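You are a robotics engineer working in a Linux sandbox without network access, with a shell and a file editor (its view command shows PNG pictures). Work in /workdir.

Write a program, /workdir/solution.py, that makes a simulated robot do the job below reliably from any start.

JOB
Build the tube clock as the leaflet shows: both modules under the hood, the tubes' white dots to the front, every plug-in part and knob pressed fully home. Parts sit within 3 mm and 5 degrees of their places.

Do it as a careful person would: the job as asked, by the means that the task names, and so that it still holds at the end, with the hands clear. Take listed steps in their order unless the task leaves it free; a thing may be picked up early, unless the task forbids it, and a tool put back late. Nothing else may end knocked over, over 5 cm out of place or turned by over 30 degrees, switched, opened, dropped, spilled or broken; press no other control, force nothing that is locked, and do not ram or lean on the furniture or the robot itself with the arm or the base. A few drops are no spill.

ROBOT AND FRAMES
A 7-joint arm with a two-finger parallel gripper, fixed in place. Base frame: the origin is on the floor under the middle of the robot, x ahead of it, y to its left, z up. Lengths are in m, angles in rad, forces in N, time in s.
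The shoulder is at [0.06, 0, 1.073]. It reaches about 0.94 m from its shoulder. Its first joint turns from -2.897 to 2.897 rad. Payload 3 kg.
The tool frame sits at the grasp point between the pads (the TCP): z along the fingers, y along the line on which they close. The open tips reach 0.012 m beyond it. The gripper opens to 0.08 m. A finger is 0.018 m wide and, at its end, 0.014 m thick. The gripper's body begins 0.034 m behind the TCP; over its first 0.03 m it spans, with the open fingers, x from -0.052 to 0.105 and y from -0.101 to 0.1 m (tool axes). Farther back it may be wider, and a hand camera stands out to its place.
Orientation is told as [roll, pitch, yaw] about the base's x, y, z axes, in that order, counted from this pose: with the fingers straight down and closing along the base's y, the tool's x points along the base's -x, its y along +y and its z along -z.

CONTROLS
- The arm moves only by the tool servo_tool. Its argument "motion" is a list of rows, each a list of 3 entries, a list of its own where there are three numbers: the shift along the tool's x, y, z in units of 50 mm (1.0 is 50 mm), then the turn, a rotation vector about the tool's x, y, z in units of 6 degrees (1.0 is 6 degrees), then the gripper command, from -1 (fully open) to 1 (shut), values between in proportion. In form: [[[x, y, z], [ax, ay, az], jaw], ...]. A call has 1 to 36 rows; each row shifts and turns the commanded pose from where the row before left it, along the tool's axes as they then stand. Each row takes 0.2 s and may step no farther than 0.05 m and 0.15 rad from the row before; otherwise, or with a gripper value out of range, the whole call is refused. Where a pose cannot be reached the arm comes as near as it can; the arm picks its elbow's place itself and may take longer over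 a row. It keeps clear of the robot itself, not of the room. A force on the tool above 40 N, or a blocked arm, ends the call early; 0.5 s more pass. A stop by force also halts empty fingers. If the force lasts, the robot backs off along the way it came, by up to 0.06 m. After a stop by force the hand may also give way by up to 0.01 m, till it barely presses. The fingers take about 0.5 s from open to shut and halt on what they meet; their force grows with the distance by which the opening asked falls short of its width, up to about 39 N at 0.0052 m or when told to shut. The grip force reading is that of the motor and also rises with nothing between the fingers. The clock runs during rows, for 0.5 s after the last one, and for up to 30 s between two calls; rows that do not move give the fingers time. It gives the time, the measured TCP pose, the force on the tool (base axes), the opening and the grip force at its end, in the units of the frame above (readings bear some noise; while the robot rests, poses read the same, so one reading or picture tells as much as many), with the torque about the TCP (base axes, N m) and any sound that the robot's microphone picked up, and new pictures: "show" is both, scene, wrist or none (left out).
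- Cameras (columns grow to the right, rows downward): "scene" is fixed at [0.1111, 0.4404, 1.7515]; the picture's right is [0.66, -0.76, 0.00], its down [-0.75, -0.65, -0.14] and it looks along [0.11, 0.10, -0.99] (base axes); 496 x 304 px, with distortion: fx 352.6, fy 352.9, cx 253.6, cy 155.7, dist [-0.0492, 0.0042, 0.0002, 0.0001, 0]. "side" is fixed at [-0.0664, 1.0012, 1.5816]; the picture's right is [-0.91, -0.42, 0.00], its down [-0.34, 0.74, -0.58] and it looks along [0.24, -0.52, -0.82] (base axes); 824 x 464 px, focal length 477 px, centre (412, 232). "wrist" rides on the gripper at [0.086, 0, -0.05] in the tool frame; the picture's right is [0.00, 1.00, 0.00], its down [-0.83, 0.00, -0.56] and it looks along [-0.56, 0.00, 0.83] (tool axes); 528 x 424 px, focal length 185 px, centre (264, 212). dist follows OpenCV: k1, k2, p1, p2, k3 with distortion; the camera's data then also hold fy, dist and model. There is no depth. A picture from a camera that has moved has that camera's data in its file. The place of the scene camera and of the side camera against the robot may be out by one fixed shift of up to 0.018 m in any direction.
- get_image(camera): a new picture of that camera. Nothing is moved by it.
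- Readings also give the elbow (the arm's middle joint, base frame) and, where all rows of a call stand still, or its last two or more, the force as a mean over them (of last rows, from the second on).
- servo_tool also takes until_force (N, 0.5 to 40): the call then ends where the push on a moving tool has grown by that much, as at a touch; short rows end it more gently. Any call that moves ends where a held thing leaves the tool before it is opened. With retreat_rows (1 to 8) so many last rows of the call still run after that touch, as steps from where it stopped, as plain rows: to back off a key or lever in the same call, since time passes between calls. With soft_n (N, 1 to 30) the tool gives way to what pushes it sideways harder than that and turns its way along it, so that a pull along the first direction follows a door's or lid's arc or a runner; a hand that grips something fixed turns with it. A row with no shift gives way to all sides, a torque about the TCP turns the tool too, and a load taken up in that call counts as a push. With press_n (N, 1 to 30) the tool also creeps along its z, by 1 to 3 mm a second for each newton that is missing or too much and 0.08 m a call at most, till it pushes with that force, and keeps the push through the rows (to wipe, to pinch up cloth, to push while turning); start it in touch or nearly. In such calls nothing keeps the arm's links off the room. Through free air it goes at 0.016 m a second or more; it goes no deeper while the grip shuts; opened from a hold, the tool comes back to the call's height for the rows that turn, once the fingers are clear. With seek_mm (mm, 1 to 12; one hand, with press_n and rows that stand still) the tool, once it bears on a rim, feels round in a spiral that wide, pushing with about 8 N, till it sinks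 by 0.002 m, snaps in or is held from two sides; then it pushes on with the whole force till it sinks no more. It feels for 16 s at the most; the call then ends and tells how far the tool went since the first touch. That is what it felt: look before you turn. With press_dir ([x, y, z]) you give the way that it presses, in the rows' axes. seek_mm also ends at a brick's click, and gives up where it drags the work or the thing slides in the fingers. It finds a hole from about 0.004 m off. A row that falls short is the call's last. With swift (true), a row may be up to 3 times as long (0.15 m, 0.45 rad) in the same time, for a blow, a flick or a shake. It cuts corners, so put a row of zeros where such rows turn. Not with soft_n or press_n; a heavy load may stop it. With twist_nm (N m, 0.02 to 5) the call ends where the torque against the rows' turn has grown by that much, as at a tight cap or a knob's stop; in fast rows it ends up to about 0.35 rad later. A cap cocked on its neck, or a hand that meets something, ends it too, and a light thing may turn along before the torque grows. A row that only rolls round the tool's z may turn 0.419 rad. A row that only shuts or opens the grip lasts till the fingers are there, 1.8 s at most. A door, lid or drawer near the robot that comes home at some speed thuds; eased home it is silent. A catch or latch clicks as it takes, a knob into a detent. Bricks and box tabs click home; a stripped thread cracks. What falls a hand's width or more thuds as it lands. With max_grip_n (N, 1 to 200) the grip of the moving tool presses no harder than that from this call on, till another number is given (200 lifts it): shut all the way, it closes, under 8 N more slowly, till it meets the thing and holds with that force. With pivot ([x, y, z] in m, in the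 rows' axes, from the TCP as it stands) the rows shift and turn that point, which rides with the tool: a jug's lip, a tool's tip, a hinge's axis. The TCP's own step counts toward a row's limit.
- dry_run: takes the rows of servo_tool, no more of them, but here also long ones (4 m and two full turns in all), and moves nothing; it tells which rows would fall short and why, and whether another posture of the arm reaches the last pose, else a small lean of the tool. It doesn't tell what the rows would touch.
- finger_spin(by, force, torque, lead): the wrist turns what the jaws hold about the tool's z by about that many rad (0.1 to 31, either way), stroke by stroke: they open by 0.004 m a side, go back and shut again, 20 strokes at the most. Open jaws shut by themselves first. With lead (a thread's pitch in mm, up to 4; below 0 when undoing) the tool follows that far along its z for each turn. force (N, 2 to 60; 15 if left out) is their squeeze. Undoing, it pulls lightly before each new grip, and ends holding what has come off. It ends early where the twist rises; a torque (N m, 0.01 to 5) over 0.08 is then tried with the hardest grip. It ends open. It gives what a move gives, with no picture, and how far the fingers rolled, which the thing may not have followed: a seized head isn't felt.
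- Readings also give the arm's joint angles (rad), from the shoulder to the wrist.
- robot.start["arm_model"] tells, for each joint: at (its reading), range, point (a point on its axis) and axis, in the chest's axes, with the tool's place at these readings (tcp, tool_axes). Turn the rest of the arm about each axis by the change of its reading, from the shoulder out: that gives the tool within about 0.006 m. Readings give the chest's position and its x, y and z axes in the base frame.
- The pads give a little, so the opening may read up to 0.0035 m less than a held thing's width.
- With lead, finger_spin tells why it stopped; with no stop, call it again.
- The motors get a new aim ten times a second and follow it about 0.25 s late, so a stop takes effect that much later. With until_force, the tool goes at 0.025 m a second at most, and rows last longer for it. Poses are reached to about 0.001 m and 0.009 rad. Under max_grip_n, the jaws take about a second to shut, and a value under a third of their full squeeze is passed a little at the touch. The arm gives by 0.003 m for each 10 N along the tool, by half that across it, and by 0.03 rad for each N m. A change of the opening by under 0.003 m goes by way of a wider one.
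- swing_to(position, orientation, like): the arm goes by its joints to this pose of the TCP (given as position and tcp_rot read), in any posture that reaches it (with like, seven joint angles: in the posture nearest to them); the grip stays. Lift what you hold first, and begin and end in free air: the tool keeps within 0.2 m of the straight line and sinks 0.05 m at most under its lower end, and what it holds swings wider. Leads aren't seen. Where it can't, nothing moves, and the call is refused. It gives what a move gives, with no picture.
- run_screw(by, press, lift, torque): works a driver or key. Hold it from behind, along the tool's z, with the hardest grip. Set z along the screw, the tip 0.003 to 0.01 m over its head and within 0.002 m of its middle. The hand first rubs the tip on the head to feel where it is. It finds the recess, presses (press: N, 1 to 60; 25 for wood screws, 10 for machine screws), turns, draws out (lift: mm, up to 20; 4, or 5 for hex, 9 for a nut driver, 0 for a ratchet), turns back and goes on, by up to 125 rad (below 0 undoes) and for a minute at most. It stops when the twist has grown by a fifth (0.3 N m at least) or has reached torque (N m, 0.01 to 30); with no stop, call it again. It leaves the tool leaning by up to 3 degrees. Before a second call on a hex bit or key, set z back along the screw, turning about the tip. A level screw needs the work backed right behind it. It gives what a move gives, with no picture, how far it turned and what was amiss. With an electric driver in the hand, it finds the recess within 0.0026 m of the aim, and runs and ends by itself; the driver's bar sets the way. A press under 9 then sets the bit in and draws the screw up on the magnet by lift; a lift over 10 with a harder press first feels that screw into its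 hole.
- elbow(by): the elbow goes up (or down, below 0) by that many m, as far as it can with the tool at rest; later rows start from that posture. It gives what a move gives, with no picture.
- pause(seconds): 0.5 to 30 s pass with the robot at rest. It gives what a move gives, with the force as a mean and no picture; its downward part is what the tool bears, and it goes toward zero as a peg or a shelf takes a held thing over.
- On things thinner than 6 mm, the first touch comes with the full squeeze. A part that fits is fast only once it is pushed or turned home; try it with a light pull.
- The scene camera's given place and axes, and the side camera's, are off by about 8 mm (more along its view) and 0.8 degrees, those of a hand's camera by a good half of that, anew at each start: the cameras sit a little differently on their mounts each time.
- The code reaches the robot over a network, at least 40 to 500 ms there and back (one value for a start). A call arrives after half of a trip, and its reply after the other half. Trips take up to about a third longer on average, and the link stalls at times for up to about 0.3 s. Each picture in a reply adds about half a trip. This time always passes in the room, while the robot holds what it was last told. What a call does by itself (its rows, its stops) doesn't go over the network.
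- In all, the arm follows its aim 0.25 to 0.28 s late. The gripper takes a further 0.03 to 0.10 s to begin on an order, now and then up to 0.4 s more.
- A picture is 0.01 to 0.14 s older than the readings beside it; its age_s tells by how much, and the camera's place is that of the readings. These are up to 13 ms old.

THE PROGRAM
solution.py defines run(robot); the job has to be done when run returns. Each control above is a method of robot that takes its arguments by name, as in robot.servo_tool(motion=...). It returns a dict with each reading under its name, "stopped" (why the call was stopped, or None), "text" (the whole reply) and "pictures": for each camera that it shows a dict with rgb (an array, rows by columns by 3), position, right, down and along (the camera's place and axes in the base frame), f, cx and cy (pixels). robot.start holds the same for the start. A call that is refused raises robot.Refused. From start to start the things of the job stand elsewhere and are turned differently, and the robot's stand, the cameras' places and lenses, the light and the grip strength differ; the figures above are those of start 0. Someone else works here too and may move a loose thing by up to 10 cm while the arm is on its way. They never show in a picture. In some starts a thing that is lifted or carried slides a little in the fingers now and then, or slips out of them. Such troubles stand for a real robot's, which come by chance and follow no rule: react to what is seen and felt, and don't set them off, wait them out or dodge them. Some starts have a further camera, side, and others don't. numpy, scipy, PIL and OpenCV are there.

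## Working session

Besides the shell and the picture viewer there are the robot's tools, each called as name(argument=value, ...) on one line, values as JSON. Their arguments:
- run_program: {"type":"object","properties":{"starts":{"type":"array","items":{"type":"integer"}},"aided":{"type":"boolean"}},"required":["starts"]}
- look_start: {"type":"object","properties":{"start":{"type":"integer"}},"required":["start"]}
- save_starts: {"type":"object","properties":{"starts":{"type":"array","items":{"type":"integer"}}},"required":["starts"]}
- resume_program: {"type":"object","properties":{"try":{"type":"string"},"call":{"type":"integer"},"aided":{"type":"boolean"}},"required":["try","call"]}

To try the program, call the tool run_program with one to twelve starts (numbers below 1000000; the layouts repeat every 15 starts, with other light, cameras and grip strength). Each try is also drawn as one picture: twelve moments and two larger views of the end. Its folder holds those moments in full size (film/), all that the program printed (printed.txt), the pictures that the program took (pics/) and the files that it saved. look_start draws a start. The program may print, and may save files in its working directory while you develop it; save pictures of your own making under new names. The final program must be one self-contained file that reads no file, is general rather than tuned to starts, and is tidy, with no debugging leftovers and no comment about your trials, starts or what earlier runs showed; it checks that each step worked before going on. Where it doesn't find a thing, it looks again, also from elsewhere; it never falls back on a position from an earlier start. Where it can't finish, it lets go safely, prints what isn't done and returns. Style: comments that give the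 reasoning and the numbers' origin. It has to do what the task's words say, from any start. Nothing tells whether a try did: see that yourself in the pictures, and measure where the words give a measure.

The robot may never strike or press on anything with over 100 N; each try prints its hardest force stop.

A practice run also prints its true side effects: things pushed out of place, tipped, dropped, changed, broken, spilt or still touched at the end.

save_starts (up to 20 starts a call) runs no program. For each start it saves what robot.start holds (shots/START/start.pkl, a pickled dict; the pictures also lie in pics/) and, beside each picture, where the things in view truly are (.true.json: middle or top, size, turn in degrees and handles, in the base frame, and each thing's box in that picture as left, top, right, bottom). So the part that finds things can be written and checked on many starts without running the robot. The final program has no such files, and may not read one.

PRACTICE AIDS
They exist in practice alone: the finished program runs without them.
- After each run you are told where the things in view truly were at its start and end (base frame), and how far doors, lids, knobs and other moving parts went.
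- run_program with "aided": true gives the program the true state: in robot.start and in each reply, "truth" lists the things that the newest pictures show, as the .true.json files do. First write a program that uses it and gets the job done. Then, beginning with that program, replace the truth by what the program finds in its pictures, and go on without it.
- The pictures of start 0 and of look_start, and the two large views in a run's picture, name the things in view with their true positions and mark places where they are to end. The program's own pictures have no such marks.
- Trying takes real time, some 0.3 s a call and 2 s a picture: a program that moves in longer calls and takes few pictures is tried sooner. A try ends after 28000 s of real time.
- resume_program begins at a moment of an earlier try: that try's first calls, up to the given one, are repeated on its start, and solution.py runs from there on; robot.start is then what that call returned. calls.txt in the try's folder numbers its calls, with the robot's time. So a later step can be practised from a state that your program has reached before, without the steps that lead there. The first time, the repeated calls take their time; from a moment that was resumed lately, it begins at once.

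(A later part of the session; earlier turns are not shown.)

```bash
cd /workdir && ls -la . src dev runs | head -120 && wc -l src/* && cat build.sh
```

```text
.:
total 156
drwxr-xr-x  9 agent agent   4096 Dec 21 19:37 .
drwxr-xr-x 22 root  root    4096 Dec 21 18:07 ..
drwxr-xr-x  2 agent agent   4096 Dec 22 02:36 __pycache__
-rwxr-xr-x  1 agent agent    160 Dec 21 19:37 build.sh
drwxr-xr-x  3 agent agent   4096 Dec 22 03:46 dev
drwxr-xr-x  2 agent agent   4096 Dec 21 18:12 pics
drwxr-xr-x 45 agent agent   4096 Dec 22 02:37 runs
drwxr-xr-x 29 agent agent   4096 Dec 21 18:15 shots
-rw-r--r--  1 agent agent 107771 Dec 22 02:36 solution.py
drwxr-xr-x  2 agent agent   4096 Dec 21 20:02 src
drwxr-xr-x  3 agent agent   4096 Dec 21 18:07 start0
-rw-r--r--  1 agent agent    943 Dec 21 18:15 summ.py

dev:
total 110440
drwxr-xr-x 3 agent agent      4096 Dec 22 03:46 .
drwxr-xr-x 9 agent agent      4096 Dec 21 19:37 ..
-rw-r--r-- 1 agent agent       687 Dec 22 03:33 a.py
-rw-r--r-- 1 agent agent       996 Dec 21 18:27 cal1.py
-rw-r--r-- 1 agent agent      2274 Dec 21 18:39 cal2.py
-rw-r--r-- 1 agent agent      1354 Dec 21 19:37 collect.py
-rw-r--r-- 1 agent agent      1781 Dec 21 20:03 core.py
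-rw-r--r-- 1 agent agent      6649 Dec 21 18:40 dims.py
-rw-r--r-- 1 agent agent      5322 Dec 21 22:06 dims2.py
-rw-r--r-- 1 agent agent      3867 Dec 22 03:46 e.py
-rw-r--r-- 1 agent agent       311 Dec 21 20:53 ed.py
-rw-r--r-- 1 agent agent      1196 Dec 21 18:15 ex1.py
-rw-r--r-- 1 agent agent      1838 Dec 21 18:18 ex2.py
-rw-r--r-- 1 agent agent      2179 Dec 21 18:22 ex3.py
-rw-r--r-- 1 agent agent      1755 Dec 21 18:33 ex4.py
-rw-r--r-- 1 agent agent      2087 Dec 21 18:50 ex5.py
-rw-r--r-- 1 agent agent      3394 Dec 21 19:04 ex6.py
-rw-r--r-- 1 agent agent      1332 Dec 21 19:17 ex7.py
-rw-r--r-- 1 agent agent      2247 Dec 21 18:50 exlib.py
-rw-r--r-- 1 agent agent      1167 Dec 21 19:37 fake.py
-rw-r--r-- 1 agent agent 112776942 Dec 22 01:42 inhand.pkl
-rw-r--r-- 1 agent agent      1032 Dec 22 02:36 inject.py
-rw-r--r-- 1 agent agent      3461 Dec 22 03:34 mc.py
-rw-r--r-- 1 agent agent       178 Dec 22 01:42 mk.py
-rw-r--r-- 1 agent agent       623 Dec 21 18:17 mont.py
-rw-r--r-- 1 agent agent      3289 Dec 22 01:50 note.py
-rw-r--r-- 1 agent agent      1034 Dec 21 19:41 off.py
drwxr-xr-x 2 agent agent      4096 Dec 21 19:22 old
-rw-r--r-- 1 agent agent      1035 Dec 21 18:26 ortho.py
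-rw-r--r-- 1 agent agent      1340 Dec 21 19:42 paints.py
-rwxr-xr-x 1 agent agent       171 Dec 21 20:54 pr.sh
-rw-r--r-- 1 agent agent      1043 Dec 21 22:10 rep.py
-rw-r--r-- 1 agent agent      1001 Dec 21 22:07 seq.py
-rw-r--r-- 1 agent agent     95203 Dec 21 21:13 sol_014.py
-rw-r--r-- 1 agent agent       318 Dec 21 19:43 t.py
-rw-r--r-- 1 agent agent       572 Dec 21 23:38 t10.py
-rw-r--r-- 1 agent agent      1513 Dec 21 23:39 t11.py
-rw-r--r-- 1 agent agent       247 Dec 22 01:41 t12.py
-rw-r--r-- 1 agent agent       844 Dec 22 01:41 t13.py
-rw-r--r-- 1 agent agent      1307 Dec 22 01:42 t14.py
-rw-r--r-- 1 agent agent       258 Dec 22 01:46 t15.py
-rw-r--r-- 1 agent agent       938 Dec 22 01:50 t16.py
-rw-r--r-- 1 agent agent      1338 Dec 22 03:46 t17.py
-rw-r--r-- 1 agent agent       638 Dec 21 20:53 t2.py
-rw-r--r-- 1 agent agent      1281 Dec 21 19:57 t3.py
-rw-r--r-- 1 agent agent      1060 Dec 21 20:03 t4.py
-rw-r--r-- 1 agent agent       668 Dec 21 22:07 t5.py
-rw-r--r-- 1 agent agent      1430 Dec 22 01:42 t6.py
-rw-r--r-- 1 agent agent       898 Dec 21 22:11 t7.py
-rw-r--r-- 1 agent agent       804 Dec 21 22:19 t8.py
-rw-r--r-- 1 agent agent       448 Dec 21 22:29 t9.py
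-rw-r--r-- 1 agent agent       223 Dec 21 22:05 v1.py

runs:
total 180
drwxr-xr-x 45 agent agent 4096 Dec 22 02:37 .
drwxr-xr-x  9 agent agent 4096 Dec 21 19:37 ..
drwxr-xr-x  4 agent agent 4096 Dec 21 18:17 003_start1
drwxr-xr-x  4 agent agent 4096 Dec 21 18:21 004_start0
drwxr-xr-x  4 agent agent 4096 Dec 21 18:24 005_start1
drwxr-xr-x  4 agent agent 4096 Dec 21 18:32 006_start1
drwxr-xr-x  4 agent agent 4096 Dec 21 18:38 007_start1
drwxr-xr-x  4 agent agent 4096 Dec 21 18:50 008_start1
drwxr-xr-x  4 agent agent 4096 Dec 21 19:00 009_start1
drwxr-xr-x  4 agent agent 4096 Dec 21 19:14 010_start1
drwxr-xr-x  4 agent agent 4096 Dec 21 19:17 011_start1
drwxr-xr-x  4 agent agent 4096 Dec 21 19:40 012_start15
drwxr-xr-x  4 agent agent 4096 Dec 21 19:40 012_start19
drwxr-xr-x  4 agent agent 4096 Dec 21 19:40 012_start23
drwxr-xr-x  4 agent agent 4096 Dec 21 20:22 013_start1
drwxr-xr-x  4 agent agent 4096 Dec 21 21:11 014_start1
drwxr-xr-x  4 agent agent 4096 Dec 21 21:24 015_start1
drwxr-xr-x  4 agent agent 4096 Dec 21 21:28 016_start1
drwxr-xr-x  4 agent agent 4096 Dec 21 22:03 017_start0
drwxr-xr-x  4 agent agent 4096 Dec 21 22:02 017_start4
drwxr-xr-x  4 agent agent 4096 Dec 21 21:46 017_start8
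drwxr-xr-x  4 agent agent 4096 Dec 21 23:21 018_start0
drwxr-xr-x  4 agent agent 4096 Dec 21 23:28 018_start4
drwxr-xr-x  4 agent agent 4096 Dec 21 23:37 018_start8
drwxr-xr-x  4 agent agent 4096 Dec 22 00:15 019_start33
drwxr-xr-x  4 agent agent 4096 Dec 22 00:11 019_start35
drwxr-xr-x  4 agent agent 4096 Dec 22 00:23 019_start39
drwxr-xr-x  4 agent agent 4096 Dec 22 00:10 019_start42
drwxr-xr-x  4 agent agent 4096 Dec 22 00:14 019_start43
drwxr-xr-x  4 agent agent 4096 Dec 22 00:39 020_start39
drwxr-xr-x  4 agent agent 4096 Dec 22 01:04 021_start47
drwxr-xr-x  4 agent agent 4096 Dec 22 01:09 021_start51
drwxr-xr-x  4 agent agent 4096 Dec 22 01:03 021_start52
drwxr-xr-x  4 agent agent 4096 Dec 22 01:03 021_start55
drwxr-xr-x  4 agent agent 4096 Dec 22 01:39 021_start56
drwxr-xr-x  4 agent agent 4096 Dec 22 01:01 021_start59
drwxr-xr-x  4 agent agent 4096 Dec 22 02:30 022_start52
drwxr-xr-x  4 agent agent 4096 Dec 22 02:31 022_start56
drwxr-xr-x  4 agent agent 4096 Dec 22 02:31 022_start59
drwxr-xr-x  4 agent agent 4096 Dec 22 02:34 022_start65
drwxr-xr-x  4 agent agent 4096 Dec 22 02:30 022_start72
drwxr-xr-x  4 agent agent 4096 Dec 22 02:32 022_start73
drwxr-xr-x  4 agent agent 4096 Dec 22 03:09 023_start76
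drwxr-xr-x  4 agent agent 4096 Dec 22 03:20 023_start77
drwxr-xr-x  4 agent agent 4096 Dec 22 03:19 023_start82

src:
    11 src/00_head.py
   190 src/10_geometry.py
   189 src/20_models.py
   359 src/30_vision.py
   174 src/40_arm.py
   207 src/50_bench.py
   309 src/60_eyes.py
   284 src/70_plans.py
   224 src/80_hands.py
   157 src/90_job.py
  2104 total
#!/bin/bash
# ./build.sh [extra dev files]  -> solution.py
cd /workdir; cat src/*.py "$@" > solution.py; python3 -m py_compile solution.py && wc -l solution.py
```

```bash
cd /workdir && cat src/00_head.py src/10_geometry.py src/20_models.py
```

```text
"""Build the tube clock."""

import contextlib
import copy
import functools
import itertools

import cv2
import numpy as np
from scipy.spatial import ConvexHull, KDTree
from scipy.spatial.transform import Rotation

# ---------------------------------------------------------------------------
# Geometry. Lengths are in mm, poses are 4 x 4 matrices.
# ---------------------------------------------------------------------------

UP = np.array([0.0, 0.0, 1.0])


def pose(rotation=None, place=(0, 0, 0)):
    matrix = np.eye(4)
    if rotation is not None:
        matrix[:3, :3] = rotation
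    matrix[:3, 3] = place
    return matrix


def shift(x, y, z):
    return pose(place=(x, y, z))


def turn(axis, degrees):
    return twist([0, 0, 0] + [degrees * (axis == name) for name in "xyz"])


def twist(six):
    """The pose of a shift (mm) and a rotation vector (degrees)."""
    return pose(cv2.Rodrigues(np.radians(np.asarray(six[3:], float)))[0], six[:3])


def untwist(matrix):
    return np.r_[matrix[:3, 3], Rotation.from_matrix(matrix[:3, :3]).as_rotvec(degrees=True)]


def inverse(matrix):
    return pose(matrix[:3, :3].T, -matrix[:3, :3].T @ matrix[:3, 3])


def apply(matrix, points):
    return np.asarray(points, float) @ matrix[:3, :3].T + matrix[:3, 3]


def moved(matrix, offset):
    """A pose shifted along the axes of the frame that it is given in."""
    return pose(matrix[:3, :3], matrix[:3, 3] + offset)


def swivelled(matrix, centre, degrees):
    """A pose turned about the upright through a point."""
    return shift(*centre) @ turn("z", degrees) @ shift(*-centre) @ matrix


def apart(first, second):
    """Distance (mm) and angle (degrees) between two poses."""
    six = untwist(inverse(first) @ second)
    return np.linalg.norm(six[:3]), np.linalg.norm(six[3:])


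def blend(first, second, share):
    return first @ twist(untwist(inverse(first) @ second) * share)


def unit(vectors):
    return vectors / np.maximum(np.linalg.norm(vectors, axis=-1, keepdims=True), 1e-9)


def heading(vector):
    return np.degrees(np.arctan2(vector[1], vector[0]))


def lean(matrix):
    """Degrees between a pose's z and straight up."""
    return np.degrees(np.arccos(np.clip(matrix[2, 2], -1, 1)))


class Solid:
    """The convex hull of some points, in one paint."""

    def __init__(self, points, paint):
        self.points = np.asarray(points, float)
        self.paint = paint
        hull = ConvexHull(self.points)
        same = np.abs(hull.equations[:, None] - hull.equations[None]).max(axis=2) < 1e-4
        first, face = np.unique(same.argmax(axis=1), return_inverse=True)
        self.normals, self.offsets = hull.equations[first, :3], hull.equations[first, 3]
        self.triangles, self.triangle_faces, self.area = hull.simplices, face, hull.area
        edges = [(*np.delete(hull.simplices[i], k), face[i], face[j])
                 for i, others in enumerate(hull.neighbors) for k, j in enumerate(others)
                 if face[i] < face[j]]
        self.edges = np.array(edges)
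        self.middle = (self.points.min(axis=0) + self.points.max(axis=0)) / 2
        self.radius = np.linalg.norm(self.points - self.middle, axis=1).max()

    def cast(self, origin, rays):
        """Where unit rays enter (inf for a miss), and by which face."""
        height = self.normals @ origin + self.offsets
        slope = rays @ self.normals.T
        crossing = -height / np.where(np.abs(slope) < 1e-9, 1e-9, slope)
        entries = np.where(slope <= -1e-9, crossing, -np.inf)
        leaves = np.where(slope > -1e-9, crossing, np.inf).min(axis=1)
        enters = entries.max(axis=1)
        return np.where((enters < leaves) & (enters > 0), enters, np.inf), entries.argmax(axis=1)

    def distance(self, points):
        """Height over the nearest face plane: below 0 inside, a little short near corners."""
        return (points @ self.normals.T + self.offsets).max(axis=-1)

    def surface(self, spacing):
        """Points spread evenly over the faces, with their normals."""
        a, b, c = self.points[self.triangles].transpose(1, 0, 2)
        area = np.cumsum(np.linalg.norm(np.cross(b - a, c - a), axis=1) / 2)
        index = np.arange(max(12, int(self.area / spacing ** 2))) + 0.5
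        which = np.searchsorted(area, index / len(index) * area[-1])
        # Multiples of the plastic number's powers fill a square without clumps.
        s, t = np.sqrt(index * 0.754878 % 1)[:, None], (index * 0.569840 % 1)[:, None]
        points = a[which] * (1 - s) + s * (b[which] * (1 - t) + c[which] * t)
        return points, self.normals[self.triangle_faces[which]]


def box(xs, ys, zs, paint=None):
    """A box between bounds; a single number is a size about zero."""
    xs, ys, zs = ((-s / 2, s / 2) if np.isscalar(s) else s for s in (xs, ys, zs))
    return Solid([(x, y, z) for x in xs for y in ys for z in zs], paint)


def lathe(profile, paint=None, at=(0, 0), sides=24):
    """A round body about z from (radius, height) pairs."""
    angle = np.arange(sides) * 2 * np.pi / sides
    # Corners stand a little out, so that the polygon's mean radius is the one asked for.
    grow = 2 / (1 + np.cos(np.pi / sides))
    return Solid([(at[0] + grow * r * np.cos(a), at[1] + grow * r * np.sin(a), z)
                  for r, z in profile for a in angle], paint)


def rod(radius, low, high, paint=None, at=(0, 0), sides=24):
    return lathe([(radius, low), (radius, high)], paint, at, sides)


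def ball(radius, height, paint):
    angle = np.radians([-75, -45, -15, 15, 45, 75])
    return lathe(list(zip(radius * np.cos(angle), height + radius * np.sin(angle))), paint, sides=12)


class Shape:
    """Solids that move as one."""

    def __init__(self, *solids):
        self.solids = solids
        self.points = np.vstack([s.points for s in solids])
        self.middle = (self.points.min(axis=0) + self.points.max(axis=0)) / 2
        self.radius = np.linalg.norm(self.points - self.middle, axis=1).max()
        self.ends = np.vstack([s.points[s.edges[:, :2]] for s in solids])
        self.sides = np.vstack([s.normals[s.edges[:, 2:]] for s in solids])
        self.owner = np.concatenate([np.full(len(s.edges), i) for i, s in enumerate(solids)])

    def cast(self, origin, rays):
        """Depth, solid number and normal of what unit rays meet first."""
        depth = np.full(len(rays), np.inf)
        number, normal = np.full(len(rays), -1), np.zeros((len(rays), 3))
        for i, solid in enumerate(self.solids):
            near = passing(origin, rays, solid.middle, solid.radius)
            if len(near):
                reach, face = solid.cast(origin, rays[near])
                first = reach < depth[near]
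                near = near[first]
                depth[near], number[near], normal[near] = reach[first], i, solid.normals[face[first]]
        return depth, number, normal

    def distance(self, points):
        return np.min([s.distance(points) for s in self.solids], axis=0)

    def surface(self, spacing):
        """Points on the outside, with their normals, solid numbers and areas."""
        found = []
        for i, solid in enumerate(self.solids):
            points, normals = solid.surface(spacing)
            outside = self.distance(points + 0.05 * normals) > 0
            count = outside.sum()
            found.append((points[outside], normals[outside], np.full(count, i), np.full(count, solid.area / len(points))))
        return tuple(np.concatenate(column) for column in zip(*found))

    def seams(self, spacing):
        """Points along the sharp edges."""
        sharp = (self.sides[:, 0] * self.sides[:, 1]).sum(axis=1) < 0.8
        return np.vstack([np.linspace(a, b, int(np.linalg.norm(b - a) / spacing) + 2) for a, b in self.ends[sharp]])


def passing(origin, rays, middle, radius):
    """The numbers of the rays whose lines go through a sphere."""
    offset = middle - origin
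    return np.flatnonzero(offset @ offset - (rays @ offset) ** 2 < radius ** 2)

# ---------------------------------------------------------------------------
# The kit: sizes and colours of its pieces. x is to the right, y to the back.
# A plug-in part counts from the middle of its peg's end.
# ---------------------------------------------------------------------------

# Colours (sRGB) of faces that look up, and of those that look sideways.
PAINTS = {
    "room": ((140, 140, 138), (140, 140, 138)),
    "mat": ((99, 125, 144), (82, 72, 53)),
    "table": ((83, 99, 94), (83, 99, 94)),
    "wood": ((103, 85, 75), (46, 39, 34)),
    "circuit": ((50, 90, 64), (26, 45, 30)),
    "black": ((36, 37, 39), (22, 24, 25)),
    "hole": ((36, 40, 38), (36, 40, 38)),
    "steel": ((186, 189, 191), (70, 78, 74)),
    "cream": ((233, 229, 210), (122, 122, 113)),
    "paper": ((190, 188, 180), (160, 160, 158)),
    "blue": ((45, 80, 165), (14, 40, 85)),
    "purple": ((105, 58, 160), (46, 28, 78)),
    "yellow": ((230, 202, 84), (119, 101, 37)),
    "white": ((240, 243, 241), (156, 161, 160)),
    "brass": ((215, 170, 60), (56, 53, 22)),
    "brown": ((54, 48, 47), (33, 28, 28)),
    "anode": ((58, 58, 55), (49, 49, 45)),
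    "mica": ((165, 163, 150), (165, 163, 150)),
    "orange": ((215, 110, 65), (140, 62, 40)),
}
PAINT_NUMBER = {name: number for number, name in enumerate(PAINTS)}
PAINT_TOP, PAINT_SIDE = np.array(list(PAINTS.values()), np.float32).transpose(1, 0, 2)

# 200 directions spread evenly over the sphere, a golden angle apart.
SIDES = np.array([(np.sqrt(1 - z * z) * np.cos(2.39996 * i), np.sqrt(1 - z * z) * np.sin(2.39996 * i), z)
                  for i, z in enumerate(np.linspace(-0.995, 0.995, 200))])


class Kind:
    """What a piece looks like; unseen adds solids, such as glass, that only take up room.

    A broad piece is too large to be covered with points, so corners are tested against it instead.
    """

    def __init__(self, name, looks, unseen=(), broad=False):
        self.name, self.broad = name, broad
        self.looks, self.body = Shape(*looks), Shape(*looks, *unseen)
        self.paints = np.array([PAINT_NUMBER.get(solid.paint, -1) for solid in looks])

    def dots(self):
        """Points on the body, closer together on its edges, to test for collisions."""
        spacing = 15 if self.broad else 4
        return np.vstack([self.body.surface(spacing)[0], self.body.seams(spacing * 0.75)])

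    @functools.lru_cache
    def skin(self, count):
        """About so many points on what is seen: places, normals, paint numbers, and areas from all SIDES.

        From a side where the piece hides a point behind another of its solids, the point's area is 0.
        """
        area = sum(solid.area for solid in self.looks.solids)
        surface = self.looks.surface(np.sqrt(area / count))
        points, normals, solids, areas = (column[self.paints[surface[2]] >= 0] for column in surface)
        shown = []
        for eye in self.body.middle + SIDES * 8 * self.body.radius:
            depth, first, _ = self.looks.cast(eye, unit(points - eye))
            shown.append((first == solids) | (depth > np.linalg.norm(points - eye, axis=1) - 0.5))
        return points, normals, self.paints[solids], areas * shown


class Part(Kind):
    """A piece that is picked up.

    mark is its most telling paint. pinches lists where the pads may hold it:
    middle, direction of closing, width, and a cost for the less good ones. It slides by stroke
    into its place. fold is the turn after which it looks and fits the same: 0 for any turn.
    tips are the leans under which, let go on the mat, it falls from its head onto its side and from
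    its side towards upright: those that bring its middle over the edge it rests on, less 6 degrees.
    """

    def __init__(self, name, looks, mark, pinches, stroke, fold=360, tips=(), unseen=()):
        super().__init__(name, looks, unseen)
        self.mark, self.pinches, self.stroke = PAINT_NUMBER[mark], pinches, stroke
        self.fold, self.tips = fold, tips
        self.hull = Solid(self.body.points[ConvexHull(self.body.points).vertices], None)
        self.grain = self.body.surface(1.5)[0]


class Thing:
    def __init__(self, kind, place):
        self.kind, self.pose = kind, place
        self.oriented = True  # false for a tube whose dot has not been seen
        self.doubted = False  # true while it is being handled, and its place has to be seen again

    @property
    def middle(self):
        return apply(self.pose, self.kind.body.middle)


def block(at, size, heights, paint):
    return box(*((a - s / 2, a + s / 2) for a, s in zip(at, size)), heights, paint)


def peg(back, front, depth, length):
    """Pegs that fit only one way round are wider at the back."""
    return Solid([(side * width / 2, y, z) for width, y in ((back, depth / 2), (front, -depth / 2))
                  for side in (-1, 1) for z in (0, length)], "black")


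def all_round(middle, width, cost):
    """Pinches across a round body, every 15 degrees."""
    return [(middle, (np.cos(a), np.sin(a), 0), width, cost) for a in np.radians(np.arange(0, 180, 15))]


ALONG_X, ALONG_Y, ALONG_Z = np.eye(3)
TUBE_SOCKETS, MODULE_SOCKETS, SHAFTS = (-72, 72, -34, 34), {"blue": -112, "purple": 112}, (-144, 144)
MODULE_HOLDERS = {"blue": (225, -85), "purple": (-225, -85)}

TABLE = Kind("table", [box(1100, (-168, 550), (-30, -10), "table")], [box(1600, (-300, 800), (-60, -10))], broad=True)
MAT = Kind("mat", [box(720, 300, (-10, 0), "mat")], broad=True)
# No loose part stands higher than a tube in its holder; the hand crosses the table above that.
HEADROOM = Kind("headroom", [box(1200, (-280, 300), (-10, 70))], broad=True)
HOLDERS = Kind("holders", [block((x, 70), (19.6, 11.6), (0, 10), "black") for x in (-300, -230, 230, 300)]
               + [block(at, (21, 11.6), (0, 10), "black") for at in MODULE_HOLDERS.values()]
               + [block((-230, -6), (10, 8), (0, 10), "black")])
LEAFLET = Kind("leaflet", [box(420, 193, (0, 3), "paper"),
                           Solid([(x, y + t, z) for x in (-210, 210) for t in (0, 4)
                                  for y, z in ((-96.5, 3), (52, 264))], "paper")], broad=True)
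BASE = Kind("base", [box(344, 90, (2, 22), "wood"), box(306, 46, (22, 24.2), "circuit"),
                     box(10, 8, (24, 54.5), "black")]
            + [block((x, 0), (19, 11), (24, 54.5), "black") for x in TUBE_SOCKETS]
            + [block((x, 0), (21, 11), (24, 33), paint) for paint, x in MODULE_SOCKETS.items()]
            + [block((x, 13.5), (18, 7), (24, 27), "black") for x in (-53, 53)]
            + [block((x, 0), (12, 12), (24, 31), "steel") for x in SHAFTS]
            + [rod(3, 31, 66, "steel", (x, 0), 12) for x in SHAFTS])

HOOD = Part("hood",
            [box(320, 58, (0, 32), "cream"), box(11, 9.5, (31, 32.1), "hole")]
            + [block((x, 0), (19.6, 11.6), (31, 32.1), "hole") for x in TUBE_SOCKETS]
            + [rod(3.7, 31, 32.1, "hole", (x, 0), 12) for x in SHAFTS],
            mark="cream", stroke=14,
            pinches=[((x, 0, 24), ALONG_Y, 58, abs(x) / 10) for x in (0, -20, 20, -45, 45)])
BOARD_PINCHES = ([((0, y, z), ALONG_X, 26, cost) for y, z, cost in ((4, 15, 1), (-2, 15, 3), (10, 15, 3), (-8, 12, 8))]
                 + [((0, 0, 10), ALONG_Y, 36, 10), ((0, 0, 3), ALONG_Y, 5.8, 2), ((0, 2, 3), ALONG_X, 15.2, 6)])
MODULE_PEG, STRIPE = peg(15.2, 11.2, 5.8, 9.1), box(24.6, (-17.2, -13.1), (10, 10.9), "white")
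BLUE = Part("blue module",
            [MODULE_PEG, box(26, 36, (9.1, 10.8), "blue"), STRIPE,
             box(24.5, (-6.7, 17.3), (10.8, 20.2), "blue"), box(11.7, (-6.8, 17.4), (10.8, 20.3), "yellow")],
            mark="blue", stroke=7, tips=(107, 66),
            pinches=[((0, 5.3, 16.5), ALONG_Y, 24.2, 0)] + BOARD_PINCHES)
PURPLE = Part("purple module",
              [MODULE_PEG, box(26, 36, (9.1, 10.8), "purple"), STRIPE,
               rod(12.7, 10.8, 19.3, "purple", (0, 4)), rod(10, 19.3, 20, "white", (0, 4))],
              mark="purple", stroke=7, tips=(107, 66),
              pinches=all_round((0, 4, 16.5), 25.4, 0) + BOARD_PINCHES)
TUBE = Part("number tube",
            [peg(13.6, 9.2, 5.4, 8.2), lathe([(11.7, 8.2), (11.7, 17), (9.5, 19)], "brown"),
             box(4.6, (-12, -11), (10.6, 15.6), "white"), rod(7.7, 24.6, 55.4, "anode"), rod(8.2, 55.4, 56, "mica")],
            unseen=[lathe([(10, 19), (10, 59), (7.5, 65), (2, 68)])], mark="anode", stroke=8,
            pinches=all_round((0, 0, 41), 20, 0) + all_round((0, 0, 50), 20, 1) + all_round((0, 0, 34), 20, 2)
            + [((0, 0, 34), ALONG_Z, 68, 15)])
LAMP = Part("colon lamp",
            [peg(5.6, 5.6, 3.8, 8), lathe([(7.4, 8), (7.4, 16.9), (6.1, 18.7)], "brown"),
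             ball(3, 33.5, "orange"), ball(3, 46.5, "orange")],
            unseen=[lathe([(6.5, 19), (6.5, 53), (4.5, 57), (1, 58)])], mark="brown", stroke=8, fold=180,
            pinches=all_round((0, 0, 33), 13, 0) + all_round((0, 0, 41), 13, 1.5) + all_round((0, 0, 48), 13, 4)
            + [((0, 0, 29), ALONG_Z, 58, 15)])
KNOB = Part("knob", [rod(9.85, 0, 15.7, "brass"), rod(3, -0.1, 1, "hole", sides=12)],
            mark="brass", stroke=10, fold=0, tips=(122, 45), pinches=all_round((0, 0, 8), 20.5, 0))
# The cores of a tube's dot and of a knob's bore, which blur does not reach, on the bodies that can hide them.
DOT = Kind("white dot", [box(2.6, (-12, -11.6), (11.8, 14.4), "white"), rod(11.7, 8.2, 17)])
BORE = Kind("bore", [rod(1.8, -0.1, 0.1, "hole", sides=12), rod(9.85, 0, 15.7)])
COVERED = Kind("base with hood", [*BASE.looks.solids, box(320, 58, (22, 54), "cream")])
KIT = {HOOD: 1, BLUE: 1, PURPLE: 1, KNOB: 2, TUBE: 4, LAMP: 1}  # the most telling colours first

# The leaflet's steps in order: each kind of part with its places on the base.
STEPS = [(BLUE, [shift(MODULE_SOCKETS["blue"], 0, 26)]), (PURPLE, [shift(MODULE_SOCKETS["purple"], 0, 26)]),
         (HOOD, [shift(0, 0, 22)]), (LAMP, [shift(0, 0, 46)]),
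         (TUBE, [shift(x, 0, 46) for x in TUBE_SOCKETS]), (KNOB, [shift(x, 0, 56) for x in SHAFTS])]
HOLDER_OF = {BLUE: shift(*MODULE_HOLDERS["blue"], 2.5), PURPLE: shift(*MODULE_HOLDERS["purple"], 2.5)}

# The hand in the tool's frame. Behind the fingers all is 3 mm larger than the gripper's given spans.
FINGER = Kind("finger", [Solid([(x, y, z) for z, half, thick in ((12, 9, 15), (-36, 10.5, 27))
                                for x in (-half, half) for y in (0, thick)], None)])
PALM = Kind("palm", [box(70, 208, (-110, -31))],
            unseen=[box((-55, 108), 52, (-75, -31)), rod(62, -270, -100, sides=12)])


def hand(tool, gap):
    return [Thing(PALM, tool)] + [Thing(FINGER, tool @ turn("z", side) @ shift(0, gap / 2, 0)) for side in (0, 180)]
```

```bash
cd /workdir && cat src/30_vision.py
```

```text
# ---------------------------------------------------------------------------
# Vision: pictures are compared with what the models would look like.
# ---------------------------------------------------------------------------

RANDOM = np.random.default_rng(0)


def camera_pose(picture):
    left, _, right = np.linalg.svd(np.c_[picture["right"], picture["down"], picture["along"]])
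    return pose(left @ right, np.asarray(picture["position"]) * 1000)


class View:
    """One picture with its camera; hand holds the gripper's pieces that are in the way."""

    def __init__(self, picture, tool=None, hand=()):
        self.focal = np.array([picture["f"], picture.get("fy", picture["f"])])
        # The given centre counts from the picture's corner, array indices from a pixel's middle.
        self.centre = np.array([picture["cx"], picture["cy"]]) - 0.5
        self.rgb = picture["rgb"].astype(np.float32)
        if "dist" in picture:
            self.rgb = cv2.undistort(self.rgb, self.lens, np.array(picture["dist"], float))
        self.size = np.array(self.rgb.shape[1::-1])
        self.pose = camera_pose(picture)
        self.tool, self.hand = tool, list(hand)
        self.gain = np.full(3, 0.85, np.float32)

    @property
    def eye(self):
        return self.pose[:3, 3]

    @property
    def lens(self):
        return np.array([[self.focal[0], 0, self.centre[0]], [0, self.focal[1], self.centre[1]], [0, 0, 1]])

    def about(self, point, reach):
        """The piece of the picture that shows the space within reach of a point."""
        corners = self.project(point + np.array(list(itertools.product((-reach, reach), repeat=3))))
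        low = np.clip(corners.min(axis=0), 0, self.size - 4).astype(int)
        high = np.clip(corners.max(axis=0), low + 4, self.size).astype(int)
        piece = copy.copy(self)
        piece.rgb, piece.size, piece.centre = self.rgb[low[1]:high[1], low[0]:high[0]], high - low, self.centre - low
        return piece

    def project(self, points):
        local = (points - self.eye) @ self.pose[:3, :3]
        return local[..., :2] / np.maximum(local[..., 2:], 1.0) * self.focal + self.centre

    def rays(self, pixels):
        flat = (pixels - self.centre) / self.focal
        return unit(np.c_[flat, np.ones(len(flat))]) @ self.pose[:3, :3].T

    def contains(self, pixels, border=2):
        return ((pixels >= border) & (pixels <= self.size - 1 - border)).all(axis=-1)

    def grid(self, step):
        return np.stack(np.meshgrid(*(np.arange(step / 2 - 0.5, n, step) for n in self.size)), axis=-1)

    def sample(self, pixels):
        x, y = np.moveaxis(pixels.astype(np.float32), -1, 0)
        return cv2.remap(self.rgb, x, y, cv2.INTER_LINEAR, borderMode=cv2.BORDER_REPLICATE)

    def trace(self, pixels, things):
        """Depth, thing number, solid number, paint number and normal at some pixels."""
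        rays = self.rays(pixels)
        depth, normal = np.full(len(rays), np.inf), np.zeros((len(rays), 3))
        owner, solid, paint = np.full((3, len(rays)), -1)
        for i, thing in enumerate(list(things) + self.hand):
            shape, rotation = thing.kind.looks, thing.pose[:3, :3]
            near = passing(self.eye, rays, apply(thing.pose, shape.middle), shape.radius)
            if len(near):
                reach, number, facing = shape.cast(apply(inverse(thing.pose), self.eye), rays[near] @ rotation)
                first = reach < depth[near]
                near = near[first]
                depth[near], owner[near], solid[near] = reach[first], i, number[first]
                paint[near] = thing.kind.paints[number[first]]
                normal[near] = facing[first] @ rotation.T
        return depth, owner, solid, paint, normal

    def balance(self, things):
        """Take the light's colour and the exposure from the mat and the table."""
        grid = self.grid(12).reshape(-1, 2)
        paint, normal = self.trace(grid, things)[3:]
        seen = self.sample(grid[None])[0]
        for names in (["mat"], ["mat", "table"]):
            plain = np.isin(paint, [PAINT_NUMBER[name] for name in names]) & (normal[:, 2] > 0.9)
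            if plain.sum() >= 40:
                self.gain = np.median(seen[plain] / shade(paint[plain], normal[plain]), axis=0)
                return


def shade(paint, normal):
    """The colour of paints on faces with these normals. The light comes from above."""
    up = np.clip(normal[..., 2:], -0.5, 1)
    return PAINT_SIDE[paint] + (PAINT_TOP[paint] - PAINT_SIDE[paint]) * up


class Evidence:
    """For each pixel of a view: how much better a paint explains it than the known things do."""

    def __init__(self, view, things):
        self.view = view
        step = 2 if view.size.prod() > 40000 else 1  # every other pixel does for a large picture
        grid = view.grid(step)
        depth, _, _, paint, normal = view.trace(grid.reshape(-1, 2), things)

        def full(values):
            image = values.reshape(*grid.shape[:2], -1).astype(np.float32)
            return cv2.resize(image, None, fx=step, fy=step)[:view.size[1], :view.size[0]]

        self.depth = full(np.minimum(depth, 5000))
        self.seen = self.tone(cv2.GaussianBlur(view.rgb, (0, 0), 0.6))
        # Shadows darken what is known by much more than anything brightens it.
        odd = self.mismatch(self.tone(full(shade(paint, normal)) * view.gain), 0.6, 0.25)
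        self.odd = np.where(full(paint < 0) > 0, 0.5, odd)
        # The leaflet's print has all colours, so it speaks for nothing.
        self.free, self.misfits = 1 - full(paint == PAINT_NUMBER["paper"]), {}
        for thing in things:
            if thing.kind in KIT and thing.kind is not HOOD:
                self.explain(thing)

    def tone(self, colour):
        """Logarithms make light a sum; the offset keeps grain in dark colours from counting much."""
        return np.log(np.minimum(colour, 255) + 20 * self.view.gain).astype(np.float32)

    def mismatch(self, expected, darker, brighter):
        """0 for the expected colour, near 1 for one that is off in hue or by more than the light's leeway."""
        change = self.seen - expected
        light = change.mean(axis=2)
        # Sheen and shade change a strong colour's hue more than a grey's.
        hue = change.var(axis=2) / (0.055 + 0.3 * expected.std(axis=-1)) ** 2
        return 1 - np.exp(-hue - np.square(np.square(light / np.where(light < 0, darker, brighter))))

    def misfit(self, paint):
        if paint not in self.misfits:
            shades = self.tone(np.linspace(PAINT_SIDE[paint], PAINT_TOP[paint], 3) * self.view.gain)
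            self.misfits[paint] = np.min([self.mismatch(tone, 0.45, 0.45) for tone in shades], axis=0)
        return self.misfits[paint]

    def favour(self, paint):
        # A pixel that is not the background's speaks for a part even where its paint is off.
        return (self.odd * 1.15 - 0.15 - self.misfit(paint) * 0.85) * self.free

    def explain(self, thing):
        """Keep the pixels of a thing that has been found from speaking for another."""
        corners = self.view.project(apply(thing.pose, thing.kind.body.points))
        if np.ptp(corners, axis=0).max() < 300:  # else it is beside or behind the camera
            cv2.fillConvexPoly(self.free, cv2.convexHull(np.round(corners).astype(np.int32)), 0)

    def locate(self, scaled):
        """Pixel numbers of points given as column, row and 1, times depth; and whether they are in sight."""
        depth = np.maximum(scaled[2], 1)
        x, y = scaled[0] / depth, scaled[1] / depth
        width, height = self.view.size
        inside = (x > 0) & (x < width - 1) & (y > 0) & (y < height - 1) & (depth > 20)
        index = np.where(inside, np.rint(y) * width + np.rint(x), 0).astype(np.int32)
        stretch = 1 + ((x - self.view.centre[0]) ** 2 + (y - self.view.centre[1]) ** 2) / self.view.focal[0] ** 2
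        return index, inside & (depth * np.sqrt(stretch) < self.depth.ravel()[index] + 4)

    @property
    def projection(self):
        return self.view.lens @ inverse(self.view.pose)[:3]


class Likeness(Evidence):
    """Evidence for a mark on a known thing: only the mark's own paint counts."""

    def favour(self, paint):
        return 1 - 2 * self.misfit(paint)


class Scorer:
    """Rates poses of one kind of thing by the colours that its surface would cover in the pictures."""

    def __init__(self, kind, evidences, count=200):
        points, self.normals, paints, self.areas = kind.skin(count)
        self.kind, self.evidences, self.small = kind, evidences, kind.body.radius < 50
        self.points = np.c_[points, np.ones(len(points))].T.astype(np.float32)
        self.heights = (points * self.normals).sum(axis=1)
        used, self.layer = np.unique(paints, return_inverse=True)
        self.favours = [np.array([evidence.favour(paint).ravel() for paint in used]) for evidence in evidences]

    def rate(self, poses):
        """For each pose, the area that speaks for it less that against it, and the area in sight.

        Areas count as large as they show: in mm2 at a distance of 150 mm.
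        """
        merit, sight = np.zeros((2, len(poses)))
        for evidence, favour in zip(self.evidences, self.favours):
            eye = np.einsum("nij,ni->nj", poses[:, :3, :3], evidence.view.eye - poses[:, :3, 3])
            distance = np.linalg.norm(eye - self.kind.body.middle, axis=1)[:, None]
            facing = (eye @ self.normals.T - self.heights) / distance * (150 / distance if self.small else 1) ** 2
            index, seen = evidence.locate((evidence.projection @ poses).astype(np.float32).swapaxes(0, 1) @ self.points)
            side = ((eye - self.kind.body.middle) @ SIDES.T).argmax(axis=1)
            area = np.maximum(facing, 0) * self.areas[side] * seen
            merit += (area * favour[self.layer, index]).sum(axis=1)
            sight += area.sum(axis=1)
        return merit, sight

    def quality(self, place):
        """Near 1 where the thing is, near -1 where it is not, near 0 out of sight."""
        merit, sight = self.rate(place[None])
        return merit[0] / (sight[0] + 50)

    def climb(self, poses, spread, axes=np.eye(3), rounds=14, keep=60, budget=720, mend=lambda poses: poses):
        """The best pose. Each of the best guesses is varied by itself; fewer stay in from round to round.

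        spread gives the first variation as shifts (mm) and turns (degrees) along the axes.
        mend makes impossible poses possible.
        """
        poses = mend(poses)
        middle, merits = self.kind.body.middle, self.rate(poses)[0]
        for scale, count in zip(np.geomspace(1, 0.15, rounds), np.geomspace(keep, 3, rounds).astype(int)):
            best = np.argsort(-merits)[:count]
            poses, merits, brood = poses[best], merits[best], budget // count
            young = np.repeat(poses, brood, axis=0)
            # Varying only some of the six numbers at a time succeeds more often.
            change = RANDOM.normal(size=(len(young), 6)) * (RANDOM.random((len(young), 6)) < 0.6) * spread * scale
            centres = young[:, :3, :3] @ middle + young[:, :3, 3] + change[:, :3] @ axes.T
            turns = Rotation.from_rotvec(change[:, 3:] @ axes.T, degrees=True).as_matrix() @ young[:, :3, :3]
            young = mend(poses_at(turns, middle, centres))
            rated = self.rate(young)[0]
            heirs = rated.reshape(-1, brood).argmax(axis=1) + np.arange(len(poses)) * brood
            better = rated[heirs] > merits
            poses[better], merits[better] = young[heirs[better]], rated[heirs[better]]
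        return poses[merits.argmax()]


def poses_at(rotations, point=np.zeros(3), places=0):
    """Poses with these rotations that bring a point of the thing to these places."""
    poses = np.tile(np.eye(4), (len(rotations), 1, 1))
    poses[:, :3, :3], poses[:, :3, 3] = rotations, places - (rotations @ point[..., None])[..., 0]
    return poses


def yaws(degrees):
    return Rotation.from_rotvec(np.outer(degrees, UP), degrees=True).as_matrix()


def resting(kind, count):
    """Random orientations of a part: a third upright, a third on a face of its hull, a third anyhow."""
    hull, third = kind.hull, count // 3
    normals = hull.surface(1.5)[1]
    down = np.vstack([np.tile(-UP, (third, 1)), normals[RANDOM.integers(len(normals), size=third)],
                      unit(RANDOM.normal(size=(count - 2 * third, 3)))])
    axis = unit(np.cross(down, -UP) + [1e-6, 0, 0])
    tipped = Rotation.from_rotvec(axis * np.arccos(np.clip(-down[:, 2:], -1, 1))).as_matrix()
    return yaws(RANDOM.uniform(0, 360, count)) @ tipped


class Edges:
    """Points on a thing's visible edges, and where one picture shows each of them."""

    def __init__(self, view, thing, things, reach):
        self.view, self.thing = view, thing
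        self.spread(things)
        self.target, self.weight = np.zeros((0, 2)), np.zeros(0)
        if len(self.points):
            self.search(reach)

    def spread(self, things):
        """Choose the points: on outlines and creases, unhidden, with unlike colours on their sides."""
        view, thing, shape = self.view, self.thing, self.thing.kind.looks
        facing = np.einsum("eki,ei->ek", shape.sides,
                           apply(inverse(thing.pose), view.eye) - shape.ends[:, 0]) > 0
        crease = (shape.sides[:, 0] * shape.sides[:, 1]).sum(axis=1) < 0.8
        drawn = (facing[:, 0] != facing[:, 1]) | (facing.all(axis=1) & crease)
        ends, owner = shape.ends[drawn], shape.owner[drawn]
        length = np.linalg.norm(ends[:, 1] - ends[:, 0], axis=1)
        distance = np.linalg.norm(apply(thing.pose, ends.mean(axis=1)) - view.eye, axis=1)
        # A point every 2 pixels, but no more than 60 on one edge.
        count = np.minimum(length * view.focal[0] / np.maximum(distance, 60) / 2, 60)
        mark = np.arange(0.5, count.sum())
        edge = np.searchsorted(np.cumsum(count), mark)
        share = (np.cumsum(count)[edge] - mark) / count[edge]
        along = unit(ends[edge, 1] - ends[edge, 0])
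        points = ends[edge, 0] + along * (share * length[edge])[:, None]
        pixels = view.project(apply(thing.pose, points))
        tangent = view.project(apply(thing.pose, points + 0.2 * along)) - pixels
        keep = view.contains(pixels, 5) & (np.linalg.norm(tangent, axis=1) > 0.02)
        points, pixels, owner = points[keep], pixels[keep], owner[edge][keep]
        across = unit(tangent[keep]) @ np.array([[0, 1], [-1, 0]])

        steps = np.array([-1.4, -0.15, 0.15, 1.4])
        probes = pixels[:, None] + steps[:, None] * across[:, None]
        depth, hit, solid, paint, normal = (column.reshape(len(points), 4, *column.shape[1:])
                                            for column in view.trace(probes.reshape(-1, 2), things))
        own = (hit == things.index(thing)) & (solid == owner[:, None])
        own &= np.abs(depth - np.linalg.norm(apply(thing.pose, points) - view.eye, axis=1)[:, None]) < 4
        # Whatever lies beyond the table is taken to be a middling grey.
        paint[hit < 0] = PAINT_NUMBER["room"]
        colour = np.minimum(shade(paint, normal) * view.gain, 255)
        step = colour[:, 2] - colour[:, 1]
        wide = colour[:, 3] - colour[:, 0]
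        # Where a second edge lies within a pixel and a half, the two blur into one.
        alone = np.linalg.norm(wide - step, axis=1) < 0.6 * np.linalg.norm(step, axis=1)
        keep = (own[:, 1:3].any(axis=1) & alone & (paint >= 0).all(axis=1) & (hit < len(things)).all(axis=1)
                & (np.linalg.norm(step, axis=1) > 14 * view.gain.mean()))
        self.points, self.pixels, self.across = points[keep], pixels[keep], across[keep]
        self.step, self.owner = step[keep], owner[keep]

    def search(self, reach):
        """Look across each edge, reach pixels either way, for the expected change of colour."""
        offsets = np.arange(-reach - 1.5, reach + 1.75, 0.5)
        line = self.pixels[:, None] + offsets[:, None] * self.across[:, None]
        beside = 0.8 * self.across[:, None, ::-1] * [1, -1]
        profile = sum(self.view.sample(line + k * beside) for k in (-1, 0, 1)) / 3
        change = profile[:, 4:] - profile[:, :-4]
        offsets = offsets[2:-2]
        rise = (change * unit(self.step)[:, None]).sum(axis=2)
        likeness = np.clip(rise / (np.linalg.norm(change, axis=2) + 3), 0, 1)
        expected = np.linalg.norm(self.step, axis=1)
        inner = rise[:, 1:-1]
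        peak = (inner >= rise[:, :-2]) & (inner > rise[:, 2:])
        merit = (np.minimum(inner, 1.2 * expected[:, None]) * likeness[:, 1:-1] ** 2 * peak
                 * np.exp(-0.5 * (offsets[1:-1] / reach) ** 2))
        best, rows = merit.argmax(axis=1) + 1, np.arange(len(merit))
        before, top, after = (rise[rows, best + k] for k in (-1, 0, 1))
        vertex = 0.25 * (before - after) / np.minimum(before - 2 * top + after, -1e-6)
        self.target = self.pixels + (offsets[best] + np.clip(vertex, -0.25, 0.25))[:, None] * self.across
        found = merit.max(axis=1) > np.maximum(0.15 * expected, 5)
        # Grain moves a faint edge more than a strong one.
        self.weight = found / (0.25 + 5 / np.maximum(top, 1))

    def misfit(self):
        """Pixels from the model's edges, as they lie now, to those seen."""
        return ((self.view.project(apply(self.thing.pose, self.points)) - self.target) * self.across).sum(axis=1)


def adjust(views, subjects, things, place, spread, reaches):
    """Find the numbers at which place(numbers) makes the subjects' edges match the pictures.

    spread is how far each number is believed to be from zero beforehand. Gives the numbers
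    and the share of the edge points that are found within a pixel.
    """
    spread = np.asarray(spread, float)
    numbers = np.zeros(len(spread))
    for reach in reaches:
        place(numbers)
        edges = [Edges(view, subject, things, reach) for view in views for subject in subjects]
        # Neighbouring points share their errors; about four of them count as one.
        weight = np.concatenate([e.weight for e in edges]) / 2
        if np.count_nonzero(weight) < 8:
            return numbers, 0.0

        def misfit(trial):
            place(trial)
            return np.concatenate([e.misfit() for e in edges])

        error = misfit(numbers)
        slope = np.array([misfit(numbers + 0.01 * row) - error for row in np.eye(len(spread))]).T / 0.01
        change = np.zeros(len(spread))
        for tolerance in np.geomspace(reach, max(1.0, reach / 4), 5):
            trust = weight ** 2 / (1 + ((error + slope @ change) / tolerance) ** 2) ** 2
            change = -np.linalg.solve((slope.T * trust) @ slope + np.diag(spread ** -2),
                                      (slope.T * trust) @ error + numbers / spread ** 2)
        numbers = numbers + change
    return numbers, float(np.mean((np.abs(misfit(numbers)) < 1) & (weight > 0)))
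```

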